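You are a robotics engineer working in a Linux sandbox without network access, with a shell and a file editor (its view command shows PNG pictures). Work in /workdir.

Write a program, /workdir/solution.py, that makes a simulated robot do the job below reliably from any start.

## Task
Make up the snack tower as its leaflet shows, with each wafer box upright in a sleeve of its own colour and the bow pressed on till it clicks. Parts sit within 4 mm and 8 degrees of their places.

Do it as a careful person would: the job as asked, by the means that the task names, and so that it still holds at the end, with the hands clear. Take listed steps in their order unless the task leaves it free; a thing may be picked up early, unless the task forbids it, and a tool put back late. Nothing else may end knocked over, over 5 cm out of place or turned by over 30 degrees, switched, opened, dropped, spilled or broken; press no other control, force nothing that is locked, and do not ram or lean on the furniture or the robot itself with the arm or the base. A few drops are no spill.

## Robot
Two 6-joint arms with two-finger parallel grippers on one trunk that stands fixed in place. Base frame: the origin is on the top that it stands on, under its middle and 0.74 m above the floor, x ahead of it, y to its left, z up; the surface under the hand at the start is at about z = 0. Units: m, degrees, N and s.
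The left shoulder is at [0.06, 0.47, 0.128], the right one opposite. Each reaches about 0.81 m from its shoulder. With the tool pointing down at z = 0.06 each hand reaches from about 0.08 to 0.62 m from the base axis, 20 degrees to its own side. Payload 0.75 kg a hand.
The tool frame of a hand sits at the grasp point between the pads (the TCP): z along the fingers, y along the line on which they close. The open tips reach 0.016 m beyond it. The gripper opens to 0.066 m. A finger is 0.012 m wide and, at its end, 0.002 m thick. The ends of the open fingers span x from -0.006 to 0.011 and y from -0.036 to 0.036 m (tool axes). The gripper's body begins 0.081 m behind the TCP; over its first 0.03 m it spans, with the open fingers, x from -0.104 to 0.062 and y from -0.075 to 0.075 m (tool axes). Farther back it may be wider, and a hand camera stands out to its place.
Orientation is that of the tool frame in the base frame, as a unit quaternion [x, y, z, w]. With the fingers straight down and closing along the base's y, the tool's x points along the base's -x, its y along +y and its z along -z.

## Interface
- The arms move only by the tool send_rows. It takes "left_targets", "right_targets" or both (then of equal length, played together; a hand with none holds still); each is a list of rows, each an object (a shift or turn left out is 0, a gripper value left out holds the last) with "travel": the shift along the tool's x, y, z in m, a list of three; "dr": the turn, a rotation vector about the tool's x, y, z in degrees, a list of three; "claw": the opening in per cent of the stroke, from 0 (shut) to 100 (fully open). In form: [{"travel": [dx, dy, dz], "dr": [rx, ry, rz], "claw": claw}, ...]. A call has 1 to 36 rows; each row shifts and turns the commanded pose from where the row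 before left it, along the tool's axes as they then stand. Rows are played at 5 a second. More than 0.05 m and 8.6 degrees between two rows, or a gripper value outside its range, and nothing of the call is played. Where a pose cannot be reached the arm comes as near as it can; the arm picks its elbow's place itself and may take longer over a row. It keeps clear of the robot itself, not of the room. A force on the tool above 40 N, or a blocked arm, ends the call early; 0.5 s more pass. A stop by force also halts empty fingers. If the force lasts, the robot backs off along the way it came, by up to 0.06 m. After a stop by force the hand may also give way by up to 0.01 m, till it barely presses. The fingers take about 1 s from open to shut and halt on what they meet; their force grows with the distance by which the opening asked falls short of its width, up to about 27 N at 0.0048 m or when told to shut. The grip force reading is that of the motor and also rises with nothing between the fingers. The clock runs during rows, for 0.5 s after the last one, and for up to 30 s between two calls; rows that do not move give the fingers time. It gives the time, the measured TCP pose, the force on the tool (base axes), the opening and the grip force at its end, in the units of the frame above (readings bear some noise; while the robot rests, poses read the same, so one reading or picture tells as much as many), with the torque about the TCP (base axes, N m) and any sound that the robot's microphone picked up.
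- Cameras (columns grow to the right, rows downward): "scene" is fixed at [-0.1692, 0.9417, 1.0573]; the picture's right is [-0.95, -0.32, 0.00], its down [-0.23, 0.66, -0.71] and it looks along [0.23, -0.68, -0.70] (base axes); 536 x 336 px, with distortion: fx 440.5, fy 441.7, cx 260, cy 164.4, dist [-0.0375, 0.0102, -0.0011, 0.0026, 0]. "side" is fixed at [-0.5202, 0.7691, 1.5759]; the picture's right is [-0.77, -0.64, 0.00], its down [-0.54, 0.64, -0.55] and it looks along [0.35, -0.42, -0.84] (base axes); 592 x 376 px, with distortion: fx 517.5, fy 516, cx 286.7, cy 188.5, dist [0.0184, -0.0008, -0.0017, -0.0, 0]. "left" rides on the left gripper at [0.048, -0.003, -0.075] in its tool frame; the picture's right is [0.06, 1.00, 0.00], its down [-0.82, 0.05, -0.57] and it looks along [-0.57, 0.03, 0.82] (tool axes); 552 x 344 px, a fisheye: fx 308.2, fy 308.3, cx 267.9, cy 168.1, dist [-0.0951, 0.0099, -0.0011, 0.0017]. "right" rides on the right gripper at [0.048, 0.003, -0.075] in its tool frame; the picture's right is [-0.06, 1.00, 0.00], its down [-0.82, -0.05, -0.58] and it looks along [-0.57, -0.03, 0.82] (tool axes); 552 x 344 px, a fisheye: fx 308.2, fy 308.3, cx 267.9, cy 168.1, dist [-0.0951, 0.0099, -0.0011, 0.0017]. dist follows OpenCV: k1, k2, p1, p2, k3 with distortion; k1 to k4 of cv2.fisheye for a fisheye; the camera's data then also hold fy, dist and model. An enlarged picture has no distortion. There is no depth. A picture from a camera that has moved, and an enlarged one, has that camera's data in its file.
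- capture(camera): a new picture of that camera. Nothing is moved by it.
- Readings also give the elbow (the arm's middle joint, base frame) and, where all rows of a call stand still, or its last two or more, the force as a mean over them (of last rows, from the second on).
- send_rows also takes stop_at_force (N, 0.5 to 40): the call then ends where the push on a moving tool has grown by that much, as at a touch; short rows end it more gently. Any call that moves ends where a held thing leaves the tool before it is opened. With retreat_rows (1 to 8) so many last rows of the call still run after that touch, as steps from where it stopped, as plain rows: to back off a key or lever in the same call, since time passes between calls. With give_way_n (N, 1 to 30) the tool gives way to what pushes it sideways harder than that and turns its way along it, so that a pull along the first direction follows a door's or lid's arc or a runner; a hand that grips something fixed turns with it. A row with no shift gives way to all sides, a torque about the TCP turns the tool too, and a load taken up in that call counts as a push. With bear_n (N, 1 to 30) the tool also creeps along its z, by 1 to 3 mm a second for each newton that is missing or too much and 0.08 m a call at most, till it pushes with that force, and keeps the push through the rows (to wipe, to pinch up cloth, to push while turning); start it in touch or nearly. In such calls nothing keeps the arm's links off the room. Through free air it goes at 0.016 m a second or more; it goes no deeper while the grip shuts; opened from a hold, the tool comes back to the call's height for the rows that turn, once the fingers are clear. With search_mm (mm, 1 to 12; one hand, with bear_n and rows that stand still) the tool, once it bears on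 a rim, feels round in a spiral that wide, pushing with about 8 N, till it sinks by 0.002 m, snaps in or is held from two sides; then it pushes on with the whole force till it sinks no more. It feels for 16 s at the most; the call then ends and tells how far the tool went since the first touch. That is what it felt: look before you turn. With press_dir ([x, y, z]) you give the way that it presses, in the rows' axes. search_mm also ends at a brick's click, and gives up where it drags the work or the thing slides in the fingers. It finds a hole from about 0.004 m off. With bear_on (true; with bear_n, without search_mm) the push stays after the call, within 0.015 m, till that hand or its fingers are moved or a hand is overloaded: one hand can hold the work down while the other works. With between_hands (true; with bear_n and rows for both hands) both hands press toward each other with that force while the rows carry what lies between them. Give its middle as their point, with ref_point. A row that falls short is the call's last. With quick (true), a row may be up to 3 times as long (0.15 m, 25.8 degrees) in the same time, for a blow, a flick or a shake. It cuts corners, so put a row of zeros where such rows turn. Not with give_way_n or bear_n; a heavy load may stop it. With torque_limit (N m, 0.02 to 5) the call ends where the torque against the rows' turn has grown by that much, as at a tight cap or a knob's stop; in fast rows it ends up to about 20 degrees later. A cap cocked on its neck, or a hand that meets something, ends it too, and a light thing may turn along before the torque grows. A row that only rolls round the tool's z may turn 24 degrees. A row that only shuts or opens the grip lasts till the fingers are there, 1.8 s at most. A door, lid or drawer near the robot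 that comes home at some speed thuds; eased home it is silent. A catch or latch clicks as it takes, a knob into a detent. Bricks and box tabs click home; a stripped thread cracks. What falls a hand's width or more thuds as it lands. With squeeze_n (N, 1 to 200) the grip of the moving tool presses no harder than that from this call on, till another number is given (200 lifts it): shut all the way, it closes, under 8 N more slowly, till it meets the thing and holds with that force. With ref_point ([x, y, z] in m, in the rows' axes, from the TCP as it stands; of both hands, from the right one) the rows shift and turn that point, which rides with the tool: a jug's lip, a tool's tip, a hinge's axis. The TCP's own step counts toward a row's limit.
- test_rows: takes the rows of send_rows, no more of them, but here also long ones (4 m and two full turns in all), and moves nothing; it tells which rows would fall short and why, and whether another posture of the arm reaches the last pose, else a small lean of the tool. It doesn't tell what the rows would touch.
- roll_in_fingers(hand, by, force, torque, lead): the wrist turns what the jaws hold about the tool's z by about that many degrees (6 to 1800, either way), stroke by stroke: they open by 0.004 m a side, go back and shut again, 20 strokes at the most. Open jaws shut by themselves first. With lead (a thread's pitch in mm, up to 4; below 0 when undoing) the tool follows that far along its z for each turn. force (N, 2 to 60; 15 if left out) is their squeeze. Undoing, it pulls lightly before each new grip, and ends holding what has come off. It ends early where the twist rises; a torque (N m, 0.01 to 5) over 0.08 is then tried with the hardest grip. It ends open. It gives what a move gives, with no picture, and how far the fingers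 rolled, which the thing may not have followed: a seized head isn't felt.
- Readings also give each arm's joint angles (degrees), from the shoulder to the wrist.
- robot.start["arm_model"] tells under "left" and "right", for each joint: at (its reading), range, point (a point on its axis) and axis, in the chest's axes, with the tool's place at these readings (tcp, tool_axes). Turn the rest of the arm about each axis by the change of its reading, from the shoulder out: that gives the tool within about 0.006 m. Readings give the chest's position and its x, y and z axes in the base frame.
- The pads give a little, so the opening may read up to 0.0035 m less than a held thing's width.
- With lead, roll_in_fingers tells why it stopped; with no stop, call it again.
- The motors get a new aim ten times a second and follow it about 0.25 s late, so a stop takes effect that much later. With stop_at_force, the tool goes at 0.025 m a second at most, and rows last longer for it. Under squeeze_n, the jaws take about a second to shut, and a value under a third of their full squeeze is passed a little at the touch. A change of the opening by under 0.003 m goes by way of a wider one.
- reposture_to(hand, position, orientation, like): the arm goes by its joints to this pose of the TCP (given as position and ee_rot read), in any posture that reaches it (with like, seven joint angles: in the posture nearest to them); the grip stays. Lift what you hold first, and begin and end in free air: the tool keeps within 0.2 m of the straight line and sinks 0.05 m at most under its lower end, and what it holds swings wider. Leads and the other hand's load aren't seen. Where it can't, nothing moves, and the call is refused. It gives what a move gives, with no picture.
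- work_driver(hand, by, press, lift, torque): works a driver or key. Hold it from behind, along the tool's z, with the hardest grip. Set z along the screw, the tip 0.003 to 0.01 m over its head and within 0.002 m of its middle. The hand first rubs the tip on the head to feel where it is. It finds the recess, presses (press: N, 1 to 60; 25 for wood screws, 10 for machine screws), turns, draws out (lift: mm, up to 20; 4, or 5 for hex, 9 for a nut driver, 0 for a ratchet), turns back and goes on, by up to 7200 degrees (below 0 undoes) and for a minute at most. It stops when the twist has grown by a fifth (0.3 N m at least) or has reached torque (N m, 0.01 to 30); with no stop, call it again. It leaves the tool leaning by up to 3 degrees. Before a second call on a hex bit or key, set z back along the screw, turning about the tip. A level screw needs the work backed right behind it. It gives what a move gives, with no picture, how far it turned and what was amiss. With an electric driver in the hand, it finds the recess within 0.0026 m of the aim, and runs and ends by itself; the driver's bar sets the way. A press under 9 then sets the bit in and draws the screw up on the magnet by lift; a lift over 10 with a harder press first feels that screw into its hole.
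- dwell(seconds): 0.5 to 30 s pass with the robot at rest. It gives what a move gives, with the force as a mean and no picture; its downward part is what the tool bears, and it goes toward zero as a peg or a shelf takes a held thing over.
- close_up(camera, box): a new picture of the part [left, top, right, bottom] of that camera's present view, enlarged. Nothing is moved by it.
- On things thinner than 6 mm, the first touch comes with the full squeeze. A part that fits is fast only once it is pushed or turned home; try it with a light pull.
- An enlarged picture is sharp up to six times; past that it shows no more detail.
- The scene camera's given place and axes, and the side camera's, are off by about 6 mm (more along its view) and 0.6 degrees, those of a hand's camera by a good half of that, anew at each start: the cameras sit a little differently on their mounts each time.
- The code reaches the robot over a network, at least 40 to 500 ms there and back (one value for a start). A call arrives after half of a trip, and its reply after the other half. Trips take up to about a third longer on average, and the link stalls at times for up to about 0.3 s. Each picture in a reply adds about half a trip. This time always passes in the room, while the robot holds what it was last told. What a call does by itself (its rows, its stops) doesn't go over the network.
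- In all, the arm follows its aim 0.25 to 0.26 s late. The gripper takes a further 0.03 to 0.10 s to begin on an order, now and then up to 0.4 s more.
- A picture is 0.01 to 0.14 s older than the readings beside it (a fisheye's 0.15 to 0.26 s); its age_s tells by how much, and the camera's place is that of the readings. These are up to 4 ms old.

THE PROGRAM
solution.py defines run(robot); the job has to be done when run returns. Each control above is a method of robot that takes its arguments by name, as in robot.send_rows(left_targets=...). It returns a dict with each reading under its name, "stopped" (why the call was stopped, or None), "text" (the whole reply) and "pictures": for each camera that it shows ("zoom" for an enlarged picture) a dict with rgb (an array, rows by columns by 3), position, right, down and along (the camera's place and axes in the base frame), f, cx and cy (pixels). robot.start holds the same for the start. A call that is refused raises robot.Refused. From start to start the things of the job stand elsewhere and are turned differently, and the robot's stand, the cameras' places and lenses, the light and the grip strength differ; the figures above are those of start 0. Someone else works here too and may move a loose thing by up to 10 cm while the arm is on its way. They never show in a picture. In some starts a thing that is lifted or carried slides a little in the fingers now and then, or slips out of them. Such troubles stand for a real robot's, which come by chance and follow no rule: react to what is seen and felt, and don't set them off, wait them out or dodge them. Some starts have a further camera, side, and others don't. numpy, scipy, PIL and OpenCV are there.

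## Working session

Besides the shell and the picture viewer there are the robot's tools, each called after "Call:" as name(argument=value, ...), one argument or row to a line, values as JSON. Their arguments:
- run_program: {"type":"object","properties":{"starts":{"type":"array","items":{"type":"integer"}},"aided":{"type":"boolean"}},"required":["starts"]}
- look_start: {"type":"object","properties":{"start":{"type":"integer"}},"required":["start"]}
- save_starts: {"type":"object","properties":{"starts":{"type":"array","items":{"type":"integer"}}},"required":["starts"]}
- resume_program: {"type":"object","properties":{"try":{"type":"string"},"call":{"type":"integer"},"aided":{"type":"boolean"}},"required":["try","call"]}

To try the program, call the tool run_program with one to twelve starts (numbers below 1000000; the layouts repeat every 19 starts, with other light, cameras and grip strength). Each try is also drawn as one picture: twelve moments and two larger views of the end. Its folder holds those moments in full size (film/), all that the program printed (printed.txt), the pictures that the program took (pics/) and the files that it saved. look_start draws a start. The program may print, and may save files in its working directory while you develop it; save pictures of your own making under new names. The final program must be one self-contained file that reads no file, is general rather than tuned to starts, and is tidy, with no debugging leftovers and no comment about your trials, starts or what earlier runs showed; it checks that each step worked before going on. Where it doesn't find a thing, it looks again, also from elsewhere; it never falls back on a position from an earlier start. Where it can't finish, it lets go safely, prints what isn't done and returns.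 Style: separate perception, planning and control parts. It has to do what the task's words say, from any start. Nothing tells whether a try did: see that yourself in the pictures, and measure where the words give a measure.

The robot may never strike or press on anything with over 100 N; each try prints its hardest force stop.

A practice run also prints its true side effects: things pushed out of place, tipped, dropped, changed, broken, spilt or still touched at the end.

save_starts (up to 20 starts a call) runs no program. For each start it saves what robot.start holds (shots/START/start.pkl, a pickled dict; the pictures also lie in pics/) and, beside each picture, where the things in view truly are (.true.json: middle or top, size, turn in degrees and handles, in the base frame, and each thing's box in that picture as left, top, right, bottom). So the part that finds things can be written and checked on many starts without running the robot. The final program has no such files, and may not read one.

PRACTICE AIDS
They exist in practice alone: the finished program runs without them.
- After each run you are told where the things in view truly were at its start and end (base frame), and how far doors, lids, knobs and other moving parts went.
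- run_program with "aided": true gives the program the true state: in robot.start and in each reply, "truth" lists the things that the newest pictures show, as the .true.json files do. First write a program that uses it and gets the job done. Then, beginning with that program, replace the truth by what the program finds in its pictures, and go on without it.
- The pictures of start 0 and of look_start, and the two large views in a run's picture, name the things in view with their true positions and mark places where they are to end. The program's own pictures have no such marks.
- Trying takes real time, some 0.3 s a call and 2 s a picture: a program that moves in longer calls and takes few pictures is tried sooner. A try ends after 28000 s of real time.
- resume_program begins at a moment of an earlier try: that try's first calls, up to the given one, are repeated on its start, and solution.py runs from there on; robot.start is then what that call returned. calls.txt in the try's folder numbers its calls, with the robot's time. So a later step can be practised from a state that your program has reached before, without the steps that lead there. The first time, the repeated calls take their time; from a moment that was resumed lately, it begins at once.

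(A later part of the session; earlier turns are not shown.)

```bash
cd /workdir && cat src/g_planning.py
```

```text
# ======================================================================
# Planning: clearances, routes, viewpoints and grasps
# ======================================================================

PAD = np.array([0.004, 0.0, 0.006])
SIGHT_LINE = rot_y(-18 * DEG)
LONGEST_REACH = 0.59
TOUCHING = -0.005


class Room:
    """The solids that an arm has to keep clear of, besides the table."""

    def __init__(self, solids):
        self.solids = solids + ROBOT_STAND
        self.low, self.high = np.array([(s.corners.min(0), s.corners.max(0)) for s in self.solids]).transpose(1, 0, 2)

    def gap(self, points, margins, enough=0.03):
        """The least room that the points have beyond their margins; more than `enough` is not told apart."""
        reach = (margins + enough)[:, None]
        least = min(enough, (points[:, 2] - margins).min())
        inside = np.all((points + reach > self.low[:, None]) & (points - reach < self.high[:, None]), axis=2)
        for index in np.flatnonzero(inside.any(1)):
            near = inside[index]
            least = min(least, (self.solids[index].distance(points[near]) - margins[near]).min())
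        return least

    def clearance(self, side, q, opening, load=None):
        """The room round an arm at the joints q; load holds points of a held thing in the tool's axes."""
        elbow, wrist, R = arm_points(side, q)
        tool = pose(wrist + R[:, 2] * HAND, R)
        fingers, hand = apply(tool, finger_points(opening)), apply(tool, HAND_POINTS)
        groups = [(fingers, 0.001), (hand, 0.008), (np.linspace(wrist, (elbow + wrist) / 2, 5), 0.04)]
        if load is not None:
            groups.append((apply(tool, load), 0.001))
        gap = self.gap(*joined([(points, np.full(len(points), margin)) for points, margin in groups]))
        return min(gap, foot_gap(side, fingers), foot_gap(side, hand) + 0.004)

    def admits(self, side, tool, opening):
        q = joints_for(side, tool)
        return q[2] > LOWEST[2] - 6 * DEG and self.clearance(side, q, opening) > TOUCHING

    def in_sight(self, eye, points):
        """Which of the points nothing hides from the eye."""
        return cast(self.solids, eye, unit(points - eye))[0] > np.linalg.norm(points - eye, axis=1) - 0.002


def resting_place(side):
    return pose([0.25, 0.45 * SIDES[side], 0.3], pointing_down())


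def strain(q):
    """A cost for joint angles near their limits; infinite beyond them."""
    if not within_limits(q):
        return np.inf
    return float(np.sum(np.maximum(0, 1 - np.minimum(q - LOWEST, HIGHEST - q) / (25 * DEG)) ** 2))


def raised(side, T, height):
    """The pose lifted to at least this height, and drawn toward the shoulder as far as that needs."""
    T = shifted(T, UP * max(0, height - T[2, 3]))
    wrist = T[:3, 3] - T[:3, 2] * HAND - shoulder(side)
    reach = np.sqrt(max(0.01, LONGEST_REACH ** 2 - wrist[2] ** 2))
    return shifted(T, np.r_[wrist[:2] * min(0, reach / norm(wrist[:2]) - 1), 0])


def straight(side, A, B, length=0.02):
    """Joint angles along the straight line from one pose to another."""
    step = step_between(A, B)
    count = int(np.ceil(max(norm(step[:3]) / length, norm(step[3:]) / (4 * DEG), 1)))
    return [joints_for(side, nudged(A, step * share)) for share in np.arange(1, count + 1) / count]


def joint_steps(side, a, b, length=0.04, turn=7 * DEG):
    """Even steps from joints a to joints b, each short enough for one row."""
    probes = [tool_pose(side, q) for q in np.linspace(a, b, 7)]
    steps = [step_between(A, B) for A, B in zip(probes, probes[1:])]
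    count = max(np.abs(b - a).max() / (1.5 * turn), *(6 * max(norm(s[:3]) / length, norm(s[3:]) / turn) for s in steps))
    return list(np.linspace(a, b, int(count) + 2)[1:])


def route(side, q, goal, room, opening, load=None):
    """A short path to a tool pose that keeps its distance and crosses the table high up; None if there is none."""
    ends = np.array([q, joints_for(side, goal)])
    tools = [tool_pose(side, end) for end in ends]
    needs = [min(0.008, room.clearance(side, end, opening, load) - 0.002) for end in ends]
    if needs[1] < TOUCHING - 0.002:
        return None

    def safe(joints):
        at = tool_pose(side, joints)[:2, 3]
        need = min(0.02, *(least + 0.2 * norm(at - T[:2, 3]) for least, T in zip(needs, tools)))
        return room.clearance(side, joints, opening, load) > need

    random = np.random.default_rng(0)
    stops = [joints_for(side, raised(side, T, T[2, 3] + rise)) for T in tools for rise in np.arange(0.03, 0.26, 0.04)]
    stops += [end + random.normal([0, -0.25, 0, 0, 0, 0], 0.2) * size for end in ends for size in np.linspace(0.3, 1.3, 30)]
    rest = joints_for(side, resting_place(side))
    stops += [end + (rest - end) * random.uniform(0, 1, 6) for end in ends for _ in range(15)] + [rest]
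    nodes = np.array([*ends, *(stop for stop in stops if within_limits(stop) and safe(stop))])
    poses = np.array([tool_pose(side, node) for node in nodes])
    lowest = np.array([apply(T, finger_points(opening) if load is None else load)[:, 2].min() for T in poses])
    low = np.clip((0.13 - np.minimum.outer(lowest, lowest)) / 0.04, 0, 1)
    cost = (cdist(poses[:, :3, 3], poses[:, :3, 3]) + 0.1 * cdist(nodes, nodes) + 0.02
            + 5 * low * cdist(poses[:, :2, 3], poses[:, :2, 3]))
    checked = {}
    for _ in range(400):
        after, chain = dijkstra(cost, indices=1, return_predecessors=True)[1], [0]
        while chain[-1] > -1 and chain[-1] != 1:
            chain.append(after[chain[-1]])
        if chain[-1] < 0:
            break
        legs = list(zip(chain, chain[1:]))
        for a, b in legs:
            if (a, b) not in checked:
                checked[a, b] = all(map(safe, random.permutation(joint_steps(side, nodes[a], nodes[b], 0.015))))
            if not checked[a, b]:
                cost[a, b] = cost[b, a] = np.inf
                break
        else:
            return [step for a, b in legs for step in joint_steps(side, nodes[a], nodes[b])]
    return None


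def sighting_pose(mount, target, distance, elevation, azimuth, roll):
    """The tool pose at which the camera sees the target just above the fingertips, looking along azimuth."""
    R = pointing_down(azimuth, elevation - 90 * DEG) @ rot_z(roll)
    return pose(target - R[:, 2] * distance - R @ SIGHT_LINE.T @ mount[:3, 3], R @ SIGHT_LINE.T)


def viewpoints(camera, q, groups, room, distances, elevations, avoid):
    """Tool poses that aim the camera at the first group of points and show all groups, the best first.

    They look from another side than the eyes in `avoid`.
    """
    side, target, points, options = camera.side, groups[0].mean(0), np.concatenate(groups), []
    cuts = np.cumsum([len(group) for group in groups])[:-1]
    for distance, elevation, azimuth in grid(distances, np.radians(elevations), np.arange(0, 360, 22.5) * DEG):
        toward = rot_z(azimuth) @ rot_y(elevation)[:, 0]
        poses = [sighting_pose(camera.mount, target, distance, elevation, azimuth, roll * DEG) for roll in range(0, 360, 45)]
        poses = [(T, joints) for T in poses for joints in [joints_for(side, T)] if within_limits(joints)]
        in_sight = room.in_sight(target - toward * distance, points) if poses else None
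        nearness = max([unit(target - eye) @ toward for eye in avoid], default=0)
        for T, joints in poses:
            shown = np.prod([part.mean() + 0.01 for part in np.split(in_sight & camera.shows(T, points), cuts)])
            effort = strain(joints) + 0.4 * np.abs(joints - q).max() + 0.5 * abs(joints[3])
            options.append((effort - 3 * np.log(shown) + 6 * max(0, nearness - 0.5) + 10 * distance, T, joints))
    options.sort(key=lambda option: option[0])
    return (T for _, T, joints in options if room.clearance(side, joints, STROKE) > 0.022)


def outlook(camera, q, points, need, room, random):
    """A tool pose from which the camera shows the points that need it most, and how well it shows each."""
    side, options = camera.side, []
    chance = need * (np.linalg.norm(points - shoulder(side), axis=1) < 0.65)
    for target in random.choice(points, 250, p=chance / chance.sum()):
        angles = random.uniform([50 * DEG, -np.pi, -np.pi], [85 * DEG, np.pi, np.pi])
        T = sighting_pose(camera.mount, target, random.uniform(0.27, 0.38), *angles)
        joints = joints_for(side, T)
        if within_limits(joints):
            distance = np.linalg.norm(points - apply(T, camera.mount[:3, 3]), axis=1)
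            shown = camera.shows(T, points) * np.minimum(1, 0.36 / distance) ** 3
            options.append((need @ shown / (3 + strain(joints) + 0.3 * np.abs(joints - q).max()), T, joints, shown))
    for _, T, joints, shown in sorted(options, key=lambda option: -option[0]):
        if room.clearance(side, joints, STROKE) > 0.02:
            return T, shown
    return None, np.zeros(len(points))


@dataclass(eq=False)
class Grip:
    """A way to hold a part: the tool's pose in the part's axes, and the width between the pads (0 for a push)."""

    tool: np.ndarray
    width: float
    cost: float
    play: float = 0.016

    @property
    def opening(self):
        return min(STROKE, self.width + self.play)

    @property
    def release(self):
        return self.width + 0.008


def grips(width, spin, heights, leans, cost=0.0, shyness=(0,)):
    """Grips across the part's axis; a shy one stays that far short, so that the fingertips clear the table."""
    found = []
    for height, lean, shy in grid(heights, np.radians(leans), shyness):
        R = pointing_down(spin * DEG, lean)
        awkward = min(lean ** 2, 0.7 + 10 * abs(height))
        found.append(Grip(pose(UP * height - R @ (PAD + UP * shy), R), width, cost + awkward + 100 * shy))
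    return found


def cramped(choice, offsets):
    """The same grips with barely open fingers and off the part's middle, for parts that stand in a tight place."""
    return [Grip(grip.tool @ pose([offset, 0, 0]), grip.width, grip.cost + 2, 0.009) for grip in choice for offset in offsets]


def pushes(shape):
    """Places for the fingertips behind either end of a lying part, with the back of a finger toward it."""
    return [Grip(pose(UP * height - R @ [0.0045, 0, 0.013], R), 0.0, 0.0)
            for height, spin, flip in grid([shape.bottom - 0.026, shape.top + 0.026], range(0, 180, 10), [90, -90])
            for R in [rot_z(spin * DEG) @ rot_x(flip * DEG)]]


@dataclass
class Grips:
    """The grips with which a part is fitted to the tower, stood up from lying, laid elsewhere, and pushed."""

    fitting: list
    standing: list = ()
    laying: list = ()
    pushing: list = ()


STEEP, SQUARE, SHY = (-65, -55, -45, 45, 55, 65), (-120, -90, -65, 65, 90, 120), (0, 0.003, 0.006)
ALONG = np.array([-1, -0.5, 0, 0.5, 1])
BOX_GRIPS = Grips(grips(0.016, 90, [0.0345], [-4, 4, 11]) + grips(0.044, 0, [0.0345], [-14, -7, 0, 8, 16], 0.3),
                  grips(0.016, 90, [0.03, 0.015], STEEP) + grips(0.044, 0, [0.03, 0.015], STEEP, 0, SHY)
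                  + cramped(grips(0.016, 90, [0.041], [-25, -10, 10, 25]), (-0.015, 0.015))
                  + cramped(grips(0.044, 0, [0.041], [-25, -10, 10, 25]), (-0.003, 0.003)),
                  grips(0.016, 90, 0.032 * ALONG, SQUARE) + grips(0.044, 0, 0.032 * ALONG, SQUARE, 0, SHY),
                  pushes(GREEN_BOX))
GRIPS = {
    GREEN_BOX: BOX_GRIPS,
    ORANGE_BOX: BOX_GRIPS,
    TUBE: Grips(grips(0.022, 0, [0.027], [-9, 0], 0, (0, 0.004)) + grips(0.022, 0, [0.027], [-17, 7], 0.25, (0, 0.004)),
                grips(0.022, 0, [0.022, 0.01], STEEP, 0, SHY) + cramped(grips(0.022, 0, [0.031], [-30, -15, 15, 30]), [0]),
                grips(0.022, 0, 0.024 * ALONG, SQUARE, 0, SHY), pushes(TUBE)),
    TIER: Grips(grips(0.0278, 0, [0.048], [-27, -18, -9, 0, 9, 18, 27])),
    BOW: Grips(grips(0.04, 0, [0.03], [-24, -16, -8, 0, 8, 16, 24]),
               grips(0.04, 0, [0.03], STEEP), grips(0.04, 0, [0.03], SQUARE)),
}


@dataclass
class Move:
    """One arm takes a thing, which it regards as standing at `start`, and puts it at `goal`."""

    side: str
    thing: Thing
    grip: Grip
    start: np.ndarray
    goal: np.ndarray
    cost: float


def turns(shape, T):
    """The poses in which the shape looks the same as at T, with its upper end kept."""
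    if not shape.period and abs(T[2, 2]) < 0.9:
        T = T @ pose(R=rot_z(heading(T[2, :2])))
    return [T @ pose(R=rot_z(angle)) for angle in np.arange(0, 2 * np.pi - 1e-6, shape.period or 15 * DEG)]


def best_hold(side, grip, poses, room, opening, rises, least):
    """Of these poses of a part, the one at which the arm has it easiest in this grip; with the cost.

    The arm must also reach the pose raised by each of `rises`, and have `least` room at the first.
    """
    options = []
    for T in poses:
        tool = T @ grip.tool
        if abs(tool[2, 1]) < 0.4 and tool[2, 2] < -0.3:
            joints = [joints_for(side, shifted(tool, UP * rise)) for rise in rises]
            cost = max(map(strain, joints)) + 1.5 * (1 + tool[2, 2]) + 8 * tool[2, 1] ** 2 + 0.2 * abs(joints[0][3])
            options.append((cost, T, joints[0]))
    best = np.inf, None
    for cost, T, joints in sorted(options, key=lambda option: option[0]):
        if cost >= best[0]:
            break
        gap = room.clearance(side, joints, opening)
        if gap > least and cost + 2 * np.exp(-gap / 0.005) < best[0]:
            best = cost + 2 * np.exp(-gap / 0.005), T
    return best


def pick_options(thing, choice, room, least):
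    """All moves that get hold of the thing with one of the chosen grips; their goals are still open."""
    holds = [(side, grip, *best_hold(side, grip, turns(thing.shape, thing.pose), room, grip.opening, (0, 0.04), least))
             for side in SIDES for grip in choice]
    return sorted((Move(side, thing, grip, T, None, cost + grip.cost) for side, grip, cost, T in holds if T is not None),
                  key=lambda move: move.cost)


def completed(picks, goals, room, rises, least):
    """The cheapest way to end one of the picks at one of the goal poses, or None."""
    best, known = None, {}
    for pick in picks:
        if best and pick.cost >= best.cost:
            break
        key = pick.side, pick.grip
        if key not in known:
            poses = [T for goal in goals for T in turns(pick.thing.shape, goal)]
            known[key] = best_hold(pick.side, pick.grip, poses, room, pick.grip.release, rises, least)
        cost, T = known[key]
        if T is not None and (best is None or pick.cost + cost < best.cost):
            best = replace(pick, goal=T, cost=pick.cost + cost)
    return best


def passable(move, others):
    """Whether the arm finds a way to carry the thing past the others and the other arm at rest."""
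    idle = next(side for side in SIDES if side != move.side)
    room = Room(solids_of(others) + arm_solids(idle, joints_for(idle, resting_place(idle)), STROKE))
    start, goal = (shifted(T @ move.grip.tool, UP * 0.03) for T in (move.start, move.goal))
    load = apply(inverse(move.grip.tool), np.concatenate([move.thing.shape.corners, move.thing.shape.points]))
    return route(move.side, joints_for(move.side, start), goal, room, move.grip.width, load) is not None


def plan_fitting(loose, seats, rises, things, least):
    """The best move that takes one of the loose things straight to one of the seats, or None."""
    room = Room(solids_of(things))
    picks = [move for thing in loose for move in pick_options(thing, GRIPS[thing.shape].fitting, room, least)]
    return completed(sorted(picks, key=lambda move: move.cost), seats, room, rises, least)


def good_spots(thing, room, ground, radius, sides, reach):
    """Some roomy spots near the thing that lie within `reach` of one of the shoulders; the best first."""
    spots = ground[ground[:, 3] > radius, :3]
    free = distance_from(room.solids, spots + UP * 0.06)
    far = np.min([np.linalg.norm(spots - shoulder(side), axis=1) for side in sides], axis=0)
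    cost = np.linalg.norm(spots - thing.middle, axis=1) + 5 * np.maximum(0, far - reach) + 6 * np.maximum(0, 0.1 - free)
    chosen = []
    for index in np.argsort(cost):
        apart = all(norm(spots[index] - other) > 0.05 for other in chosen)
        if len(chosen) < 8 and apart and free[index] > max(0.05, radius + 0.01):
            chosen.append(spots[index])
    return chosen


def plan_standing(thing, seats, rises, things, ground, least):
    """A move that stands the thing on a spot from which it can then be fitted, or failing that on any spot."""
    others = [other for other in things if other is not thing]
    room, shape, fallback = Room(solids_of(others)), thing.shape, None
    picks = pick_options(thing, [*GRIPS[shape].fitting, *GRIPS[shape].standing], Room(solids_of(things)), least)
    onward = [side for side in SIDES
              if completed([Move(side, thing, grip, None, None, 0) for grip in GRIPS[shape].fitting], seats, room, rises, least)]
    if not picks or not onward:
        return None
    for spot in (good_spots(thing, room, ground, 0.03, onward, 0.5)
                 + good_spots(thing, room, ground, 0.03, [picks[0].side], 0.42)):
        goals = [shape.resting(rot_z(yaw), spot[:2], spot[2]) for yaw in np.arange(0, shape.period or 0.1, 22.5 * DEG)]
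        move = completed(picks, goals, room, (0, 0.03), 0.008)
        if move and passable(move, others):
            stood = Thing(shape, move.goal)
            if plan_fitting([stood], seats, rises, others + [stood], least):
                return move
            fallback = fallback or move
    return fallback if thing.lying else None


def plan_laying(thing, things, ground, least):
    """A move that lays a lying thing where there is room to stand it up, its upper end away from the shoulder."""
    others = [other for other in things if other is not thing]
    room, shape = Room(solids_of(others)), thing.shape
    picks = pick_options(thing, GRIPS[shape].laying, Room(solids_of(things)), least)
    for spot in good_spots(thing, room, ground, 0.052, [picks[0].side], 0.42) if picks else []:
        away = heading(spot - shoulder(picks[0].side))
        goals = [shape.resting(rot_z(away - heading(R[:, 2]) + turn) @ R, spot[:2], spot[2])
                 for R in shape.rests[1:] for turn in np.radians([-90, -60, -30, 0, 30, 60, 90])]
        move = completed(picks, goals, room, (0.001, 0.03), 0)
        if move:
            laid = Thing(shape, move.goal)
            onward = pick_options(laid, GRIPS[shape].standing, Room(solids_of(others + [laid])), least)
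            if onward and onward[0].cost < 3.5 and passable(move, others):
                return move
    return None


def plan_pushing(thing, things, ground, least):
    """A push that slides a lying thing along its length to where the fingers can get round it, or None."""
    others = [other for other in things if other is not thing]
    room, shape, choice = Room(solids_of(others)), thing.shape, GRIPS[thing.shape]
    for push in pick_options(thing, choice.pushing, Room(solids_of(things)), least)[:12]:
        along = -np.sign(push.grip.tool[2, 3]) * unit(push.start[:3, 2] * [1, 1, 0])
        for length in (0.04, 0.06, 0.08, 0.1):
            pushed = Thing(shape, shifted(push.start, along * length))
            points = apply(pushed.pose, np.concatenate([shape.corners, shape.points])) + UP * 0.004
            if (room.gap(points, np.zeros(len(points))) < 0 or cdist([pushed.middle], ground[:, :3]).min() > 0.075
                    or best_hold(push.side, push.grip, [pushed.pose], room, push.grip.opening, (0, 0.03), least)[1] is None):
                break
            if len(pick_options(pushed, choice.standing + choice.laying, Room(solids_of(others + [pushed])), 0)) > 7:
                return replace(push, goal=pushed.pose)
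    return None


def places_to_set_down(side, thing, grip, origin, things, ground):
    """Poses on the ground for a thing that is in the fingers: where it stood, and then nearby."""
    room, shape = Room(solids_of(things)), thing.shape
    choices = [turns(shape, origin)]
    for R in shape.rests:
        radius = np.linalg.norm((shape.corners @ R.T)[:, :2], axis=1).max() + 0.003
        choices += [[T for yaw in np.arange(0, 360, 22.5) * DEG
                     for T in turns(shape, shape.resting(rot_z(yaw) @ R, spot[:2], spot[2]))]
                    for spot in good_spots(thing, room, ground, radius, [side], 0.42)]
    places = (best_hold(side, grip, poses, room, grip.release, (0.001, 0.03), -0.002)[1] for poses in choices)
    return (place for place in places if place is not None)
```

```bash
cd /workdir && cat src/j_job.py
```

```text
# ======================================================================
# Control: the steps of the job
# ======================================================================

# Poses from which the left camera first looks over its half of the table: x, y, z, yaw and tilt. The right mirrors them.
FIRST_LOOKS = [(0.22, 0.17, 0.28, -75, 5), (0.14, 0.14, 0.3, 150, 15), (0.38, 0.14, 0.3, 60, 15), (0.08, 0.2, 0.3, 30, 15),
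               (0.08, 0.26, 0.3, 0, 30), (0.14, 0.38, 0.3, -90, 0), (0.44, 0.38, 0.3, -90, 15), (0.44, 0.38, 0.3, 150, 30)]
# Views of the tower base for calibration: elevation, azimuth off the shoulder's direction, and roll.
CALIBRATION = [(70, 0, 80), (62, -55, 0), (55, 0, 0), (62, 55, 0), (70, 0, -80), (76, 0, -150)]
SQUEEZE = {GREEN_BOX: 12, ORANGE_BOX: 12, TUBE: 18, TIER: 20, BOW: 15}
# The successive tries at a seat: a sideways shift in mm, and whether the other camera looks on from the side.
TRIES = [(0, 0, False)] * 3 + [(0, 0, True), (1.2, 0, False), (-1.2, 0, False), (0, 1.2, False), (0, -1.2, False),
                               (0, 0, True), (0, 0, False)]
# How many troubles in a row end the job, and how much costlier a grip counts after one.
PATIENCE, DISTRUST = 5, 0.6
JUST_GRIPPED = np.r_[0.003, 0.0007, 0.003, np.radians([0.7, 1.5, 0.7])]
CARRIED = np.r_[0.002, 0.0002, 0.004, np.radians([0.2, 1, 0.2])]


class Load:
    """A part in the fingers: its shape in the tool's axes as planned, and how it has shifted from there."""

    def __init__(self, move, tool):
        self.kind, self.origin, self.planned = move.thing.shape, move.start, move.grip
        self.shape = self.kind.moved(inverse(move.grip.tool))
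        step = step_between(np.eye(4), inverse(tool) @ move.start @ move.grip.tool)
        self.slip, self.set_downs = nudged(np.eye(4), step * [1, 0, 1, 0, 1, 0]), 0

    @property
    def swung(self):
        return norm(rot_log(self.slip[:3, :3])) > 8 * DEG

    @property
    def grip(self):
        return replace(self.planned, tool=self.planned.tool @ inverse(self.slip))

    @property
    def points(self):
        return apply(self.slip, np.concatenate([self.shape.corners, self.shape.points]))

    @property
    def foot(self):
        return apply(inverse(self.grip.tool), UP * self.kind.bottom)

    def thing(self, tool):
        return Thing(self.kind, tool @ inverse(self.grip.tool))


def holds(arm, grip):
    return -0.006 < arm.opening - grip.width < 0.004


class Job:
    def __init__(self, robot):
        self.world = World()
        sounds = set()
        self.arms = {side: Arm(robot, side, sounds) for side in SIDES}
        self.parked, self.random = set(), np.random.default_rng(0)
        self.look_due, self.checked = True, False
        self.unsure, self.leads = self.world.unsure, np.empty((0, 3))

    # ---- Moving about

    def other(self, arm):
        return next(other for other in self.arms.values() if other is not arm)

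    def room(self, arm):
        other = self.other(arm)
        carried = other.load.thing(other.tool).solids if other.load else []
        return Room(solids_of(self.world.things) + self.unsure + other.solids + carried)

    def gets_to(self, arm, goal):
        """Takes the arm to a tool pose if there is a free way; a hand that is down among things first rises."""
        room, load = self.room(arm), arm.load.points if arm.load else None
        self.parked.discard(arm.side)
        if room.clearance(arm.side, arm.joints, arm.opening, load) < -0.002 and arm.tool[2, 3] < 0.24:
            arm.rise(0.04)
        path = route(arm.side, arm.joints, goal, room, arm.opening, load)
        if path:
            arm.follow(path)
        return bool(path)

    def go(self, arm, goal):
        if not self.gets_to(arm, goal):
            raise Trouble(f"the {arm.side} arm finds no free way")

    def park(self, arm):
        if arm.side not in self.parked:
            self.go(arm, resting_place(arm.side))
            self.parked.add(arm.side)

    def clear_hands(self):
        """Sets down what is still held, and brings both hands open to their resting places."""
        for arm in sorted(self.arms.values(), key=lambda arm: arm.load is not None):
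            if arm.load and holds(arm, arm.load.grip):
                self.set_aside(arm)
            arm.load = None
            self.park(arm)
            arm.synchronise(arm.read)
            arm.set_fingers(STROKE)

    def shots_from(self, arm, poses):
        """A shot from each of the poses that the arm can get to."""
        shots = []
        for T in poses:
            q = joints_for(arm.side, T)
            if within_limits(q) and self.room(arm).clearance(arm.side, q, arm.opening) > 0.015 and self.gets_to(arm, T):
                shots.append(arm.shoot())
        return shots

    def views_of(self, arm, groups, distances, elevations):
        """Moves the arm's camera round some groups of points, and yields a view from each of up to four places."""
        arm.set_fingers(STROKE)
        eyes = []
        for _ in range(4):
            poses = viewpoints(arm.eye, arm.joints, groups, self.room(arm), distances, elevations, eyes)
            if not any(self.gets_to(arm, T) for T in itertools.islice(poses, 0, 30, 3)):
                raise Trouble(f"the {arm.side} camera finds no place to look from")
            eyes.append(apply(arm.tool, arm.eye.mount[:3, 3]))
            yield arm.look()

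    # ---- Looking over the table

    def look_over_table(self):
        """Finds the tower and the loose parts; where some are missing, it looks once more from other places."""
        self.clear_hands()
        self.unsure = self.world.unsure
        try:
            views = self.survey() if self.world.board else self.first_survey()
            self.world.take_stock(views)
            self.leads = self.world.leads(views)
            if any(map(self.world.missing, GRIPS)):
                views = views[::2] + self.survey()
                self.world.take_stock(views)
                self.leads = self.world.leads(views)
        finally:
            self.unsure = [] if self.world.board else self.world.unsure

    def first_survey(self):
        """Calibrates both arms on the tower base, and gives views of the whole table."""
        near, wide = {}, {}
        for side, arm in self.arms.items():
            mirror, wander = SIDES[side], self.random.normal(size=5) * [0.01, 0.01, 0, 4, 2]
            first, *rest = [pose([x, y * mirror, z], pointing_down(yaw * mirror * DEG, tilt * DEG))
                            for x, y, z, yaw, tilt in FIRST_LOOKS + wander]
            self.go(arm, first)
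            near[side] = [arm.shoot()]
            arm.eye.gains = white_balance([near[side][0].picture])
            target = search_base(arm.eye.view(near[side][0]))[:3, 3] + UP * 0.03
            facing = heading(target - shoulder(side))
            near[side] += self.shots_from(arm, [
                sighting_pose(arm.eye.mount, target, 0.29, elevation, facing + azimuth * mirror, roll * mirror)
                for elevation, azimuth, roll in np.radians(CALIBRATION)])
            wide[side] = self.shots_from(arm, rest)
            self.park(arm)
        base = calibrate({side: arm.eye for side, arm in self.arms.items()}, near)
        views = [arm.eye.view(shot) for side, arm in self.arms.items() for shot in near[side][::2] + wide[side]]
        self.world.base.pose = peg_turn(base, nearest_views(views, base[:3, 3] + UP * POST_TOP))
        return views

    def survey(self):
        """Views that cover the table anew, above all the tower and the places where parts are or may be."""
        table = grid(np.arange(-0.1, 0.61, 0.04), np.arange(-0.52, 0.53, 0.04), [0.02])
        marked = np.array([*self.leads, *(thing.middle for thing in self.world.tower + self.world.loose)])
        points, need = np.concatenate([table, marked]), np.r_[np.ones(len(table)), np.full(len(marked), 12.0)]
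        need[len(table):len(table) + len(self.leads)] = 60
        views = []
        for side, arm in self.arms.items():
            own = need * np.where(points[:, 1] * SIDES[side] > -0.1, 1, 0.1)
            views.append(arm.look())
            for _ in range(8):
                T, shown = outlook(arm.eye, arm.joints, points, own, self.room(arm), self.random)
                views += map(arm.eye.view, self.shots_from(arm, [] if T is None else [T]))
                own, need = own * (1 - 0.6 * shown), need * (1 - 0.4 * shown)
            self.park(arm)
        return views

    def inspect(self, thing):
        """Looks at a lying part from close by, for its exact pose and for which end is up."""
        arm = min(self.arms.values(), key=lambda arm: norm(thing.middle - shoulder(arm.side)))
        self.park(self.other(arm))
        top = apply(thing.pose, thing.shape.points)
        views, balance = [], 0.0
        for view in self.views_of(arm, [top[top[:, 2] > thing.middle[2]] + UP * 0.012], (0.17, 0.21, 0.25), (50, 65)):
            views.append(view)
            if len(views) > 1:
                seen = confirm(thing, views, self.world.things)
                if seen is None:
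                    raise Trouble(f"the {thing.shape.name} does not show where it was")
                thing.pose = self.world.grounded(seen).pose
                balance = 1.0 if thing.shape is BOW else print_balance(seen, views)
                if abs(balance) > 0.25:
                    break
        thing.pose, thing.inspected = thing.pose @ pose(R=rot_x(np.pi * (balance < 0))), True

    # ---- Taking and putting down

    def reach_for(self, arm, move):
        """Checks from above that the thing is still there, and brings the fingers to it. False if it needs a new plan."""
        thing, grip = move.thing, move.grip
        self.park(self.other(arm))
        if arm.opening > grip.opening:
            arm.set_fingers(grip.opening)
        self.go(arm, raised(arm.side, move.start @ grip.tool, (move.start @ grip.tool)[2, 3] + 0.05))
        if arm.opening < grip.opening - 0.002:
            arm.set_fingers(grip.opening)
        seen = confirm(replace(thing, pose=move.start), [arm.look()], [t for t in self.world.things if t is not thing])
        if seen is None:
            raise Trouble(f"the {thing.shape.name} does not show where it was")
        change = step_between(move.start, seen.pose)
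        thing.pose, move.start = self.world.grounded(seen).pose, seen.pose
        if norm(change[:3]) > 0.01 or norm(change[3:]) > 15 * DEG:
            return False
        goal = seen.pose @ grip.tool
        arm.settle(shifted(goal, UP * 0.028), PAD, 0.002)
        if arm.lower(goal[2, 3], 0.012) > 0.006:
            arm.rise(0.04)
            raise Hindrance(f"the fingers were held up above the {thing.shape.name}")
        arm.settle(goal, PAD, 0.0015, tries=2)
        return True

    def push(self, arm, move):
        shift = (move.goal - move.start)[:3, 3] * [1, 1, 0]
        arm.follow(straight(arm.side, arm.tool, shifted(arm.tool, shift + 0.01 * unit(shift)), 0.005), free=False)
        arm.rise(0.045)
        move.thing.pose, move.thing.inspected = move.goal, False

    def take(self, arm, move):
        thing, grip = move.thing, move.grip
        arm.set_fingers(0, squeeze_n=SQUEEZE[thing.shape])
        if not holds(arm, grip):
            self.let_go(arm, grip)
            raise Trouble(f"the fingers did not close on the {thing.shape.name}")
        self.world.loose.remove(thing)
        arm.load = Load(move, arm.tool)
        arm.rise(0.03)
        self.gauge(arm, arm.look(), JUST_GRIPPED)

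    def let_go(self, arm, grip):
        arm.load = None
        arm.set_fingers(max(grip.release, arm.opening + 0.008))
        arm.rise(0.045)

    def gauge(self, arm, view, spread=CARRIED):
        """Measures with the arm's own camera how the part sits in its fingers."""
        load, inward = arm.load, inverse(view.tool)
        if not holds(arm, load.grip):
            raise Trouble(f"the {load.kind.name} slipped out of the fingers")
        around_it = [solid.moved(inward) for solid in solids_of(self.world.things)]
        fit = find_held(load.shape, load.slip, [view.moved(inward)], around_it, spread)
        if fit.quality > 0.3:
            load.slip = fit.pose
        elif match(load.shape, load.slip, [view.moved(inward)]) < 0.2:
            raise Trouble(f"the {load.kind.name} does not show in the fingers")

    def setting_pose(self, arm, place):
        """The tool pose that sets the held part at a place; it makes up for a slip as far as there is room."""
        planned, room = place @ arm.load.planned.tool, self.room(arm)
        poses = (nudged(planned, share * step_between(planned, place @ arm.load.grip.tool)) for share in (1, 0.7, 0.4))
        return next((T for T in poses if room.admits(arm.side, T, arm.opening)), planned)

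    def put_down(self, arm, place, careful=True):
        """Sets the held part on the ground at a pose."""
        load, ground = arm.load, apply(place, arm.load.kind.corners)[:, 2].min()

        def hovering(height):
            tool = self.setting_pose(arm, place)
            return shifted(tool, UP * (height + max(0, ground - apply(tool, load.points)[:, 2].min())))

        self.go(arm, hovering(0.025))
        if careful:
            self.gauge(arm, arm.look())
        arm.settle(hovering(0.012), tolerance=0.002)
        arm.lower(self.setting_pose(arm, place)[2, 3], 0.004, beyond=0.002 if careful else 0.008)
        self.let_go(arm, load.grip)
        self.world.loose.append(Thing(load.kind, place, inspected=True))

    def set_aside(self, arm):
        """Puts a part that could not be fitted back where it was; each further try is at another free spot."""
        load, world = arm.load, self.world
        places = places_to_set_down(arm.side, load.thing(arm.tool), load.grip, load.origin, world.things, world.ground)
        load.set_downs += 1
        self.put_down(arm, [load.origin, *itertools.islice(places, load.set_downs)][-1], careful=False)

    # ---- Fitting a part to the tower

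    def sight(self, arm, seat, from_side=False):
        """Measures the held part and its host: with the arm's own camera where that shows both."""
        view = arm.look()
        held = arm.load.thing(arm.tool)
        seen = seat.shape not in (TIER, BOW) and self.world.follow_host(seat.host, view, held.solids)
        self.gauge(arm, view)
        if from_side or arm.load.swung or not seen:
            self.sight_from_side(arm, seat)

    def sight_from_side(self, arm, seat):
        """Measures the held part against its host with the other arm's camera, from two sides."""
        load, host, views, inward = arm.load, seat.host, [], inverse(arm.tool)
        held, foot = load.thing(arm.tool), load.foot
        points = apply(held.pose, held.shape.corners)
        groups = [points[points[:, 2] < points[:, 2].min() + 0.026], apply(host.pose, host.shape.points[::2])]
        for view in self.views_of(self.other(arm), groups, (0.17, 0.21, 0.25, 0.29), (18, 28, 38)):
            seen = self.world.sight_host(host, view, held.solids + arm.solids)
            if seen is not None:
                views.append(view.moved(inward @ host.pose @ inverse(seen)))
            if len(views) == 2:
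                break
        around_it = [solid.moved(inward) for solid in solids_of(self.world.tower)]
        fit = find_held(load.shape, load.slip, views, around_it, doubt(0.003, 2))
        if fit.quality < 0.3:
            raise Trouble(f"the {host.shape.name} and the {load.kind.name} do not show from the side")
        load.slip = fit.pose
        miss = load.foot - foot
        load.slip = shifted(load.slip, -miss)
        self.world.shift_tower(host, shifted(host.pose, -arm.tool[:3, :3] @ miss))

    def insert(self, arm, seat, local):
        """Lowers the held part into its seat; a part that is held up is lifted, measured again and tried anew."""
        load, height = arm.load, seat.depth + HOVER

        def seating():
            return seat.host.pose @ local @ load.grip.tool

        if seat.shape not in (TIER, BOW):
            self.go(arm, raised(arm.side, seating(), self.world.tower_top + 0.015 + load.foot[2]))
            self.sight(arm, seat)
        self.go(arm, shifted(seating(), UP * (height + 0.004)))
        for x, y, from_side in TRIES:
            self.sight(arm, seat, from_side)
            tool, before = shifted(seating(), [x / 1000, y / 1000, 0]), arm.tool
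            if load.swung and not self.room(arm).admits(arm.side, tool, arm.opening):
                raise Trouble(f"the {seat.shape.name} has swung too far in the fingers")
            arm.settle(shifted(tool, UP * height), load.foot)
            if norm((apply(before, load.foot) - apply(tool, load.foot))[:2]) > 0.007:
                continue
            left = arm.lower(tool[2, 3], 0.004, beyond=0.002)
            if seat.shape is BOW:
                if arm.clicked or (left < 0.0075 and self.press(arm, tool[2, 3])):
                    return
            elif left < 0.006:
                self.gauge(arm, arm.look())
                if arm.tool[2, 3] - seating()[2, 3] < 0.006:
                    return
            arm.rise(seating()[2, 3] + height + 0.002 - arm.tool[2, 3])
        raise Trouble(f"the {seat.shape.name} does not go into its place")

    def press(self, arm, height):
        """Presses the held part down ever harder, and tells whether it clicked."""
        arm.lower(height, 0.003, beyond=0.018, lag=0.018)
        arm.relax()
        return arm.clicked

    def check_seated(self, arm, seat, local):
        view, world = arm.look(), self.world
        if seat.shape is not TIER:
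            world.follow_host(seat.host, view, seat.shape.at(seat.pose))
        fit = fit_edges(shape_edges(seat.shape, solids_of(world.tower)), seat.host.pose @ local, [view], doubt(0.003, 3))
        if fit.quality < 0.3 or not world.accept(seat, fit.pose):
            raise Trouble(f"the {seat.shape.name} does not sit in its place")

    def fit(self, arm, move, seat):
        local = inverse(seat.host.pose) @ move.goal
        self.insert(arm, seat, local)
        seat.filled = seat.shape is BOW
        self.let_go(arm, move.grip)
        self.park(self.other(arm))
        if not seat.filled:
            self.check_seated(arm, seat, local)

    def carry_out(self, move, seat):
        arm = self.arms[move.side]
        if not self.reach_for(arm, move):
            return
        if not move.grip.width:
            self.push(arm, move)
            return
        self.take(arm, move)
        if seat:
            self.fit(arm, move, seat)
        else:
            self.put_down(arm, move.goal)

    # ---- Deciding what to do next

    def next_move(self, seats):
        """The next move toward filling these seats, and the seat if that move ends in one."""
        world = self.world
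        parts = [thing for thing in world.loose if any(seat.shape is thing.shape for seat in seats)]
        places = {shape: [seat.pose for seat in seats if seat.shape is shape] for shape in GRIPS}
        rises = seats[0].rises
        for least in (0.0, -0.003):
            moves = [plan_fitting([thing], places[thing.shape], rises, world.things, least) for thing in parts]
            if any(moves):
                move = min(filter(None, moves), key=lambda move: move.cost)
                return move, min(seats, key=lambda seat: norm((seat.pose - move.goal)[:3, 3]))
            for thing in parts:
                if thing.lying and not thing.inspected:
                    self.inspect(thing)
                move = plan_standing(thing, places[thing.shape], rises, world.things, world.ground, least)
                if thing.lying and not move:
                    move = (plan_laying(thing, world.things, world.ground, least)
                            or plan_pushing(thing, world.things, world.ground, least))
                if move:
                    return move, None
        raise Trouble(f"no way is found to bring a {seats[0].shape.name} to its place")

    def check_tower(self):
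        """Looks at the finished tower from both sides."""
        groups, views = [np.concatenate([apply(thing.pose, thing.shape.corners[::4]) for thing in self.world.tower])], []
        for arm in self.arms.values():
            views += itertools.islice(self.views_of(arm, groups, (0.3, 0.35), (35, 50)), 2)
            self.park(arm)
        self.world.review_tower(views)

    def step(self):
        """Does the next thing: a look over the table if that is due, else a move, else the last check."""
        if self.look_due:
            self.look_over_table()
            self.look_due = False
        elif self.world.open_seats:
            move, seat = self.next_move(self.world.open_seats)
            try:
                self.carry_out(move, seat)
            except Trouble:
                move.grip.cost += DISTRUST
                raise
        else:
            self.clear_hands()
            self.checked = True
            self.check_tower()
            if self.world.open_seats:
                raise Trouble(f"a {self.world.open_seats[0].shape.name} has left its place")

    def work(self):
        """Works through the leaflet's steps, and looks over the table anew when one goes wrong."""
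        troubles, steps, most = 0, 0, 0
        while troubles < PATIENCE and steps < 6 * PATIENCE and (self.world.open_seats or not self.checked):
            try:
                self.step()
            except (Trouble, ValueError) as trouble:
                print(f"Trying again: {trouble}.")
                troubles, self.look_due = troubles + 1, troubles > 1 or not isinstance(trouble, Hindrance)
            steps += 1
            if len(self.world.placed) > most:
                troubles, steps, most = 0, 0, len(self.world.placed)

    def leave(self):
        """Ends with empty hands; one that finds no way lets its part down where it is, and rises."""
        with suppress(Trouble):
            return self.clear_hands()
        for arm in self.arms.values():
            with suppress(Trouble):
                if arm.load:
                    arm.lower(arm.tool[2, 3] - apply(arm.tool, arm.load.points)[:, 2].min(), 0.004)
                    self.let_go(arm, arm.load.grip)
                arm.rise(max(0.0, 0.3 - arm.tool[2, 3]))


def run(robot):
    job = Job(robot)
    job.work()
    job.leave()
    left_over = [seat.shape.name for seat in job.world.seats if not seat.filled]
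    print("Not in place: " + ", ".join(left_over) + "." if left_over else "The tower is made up.")
```

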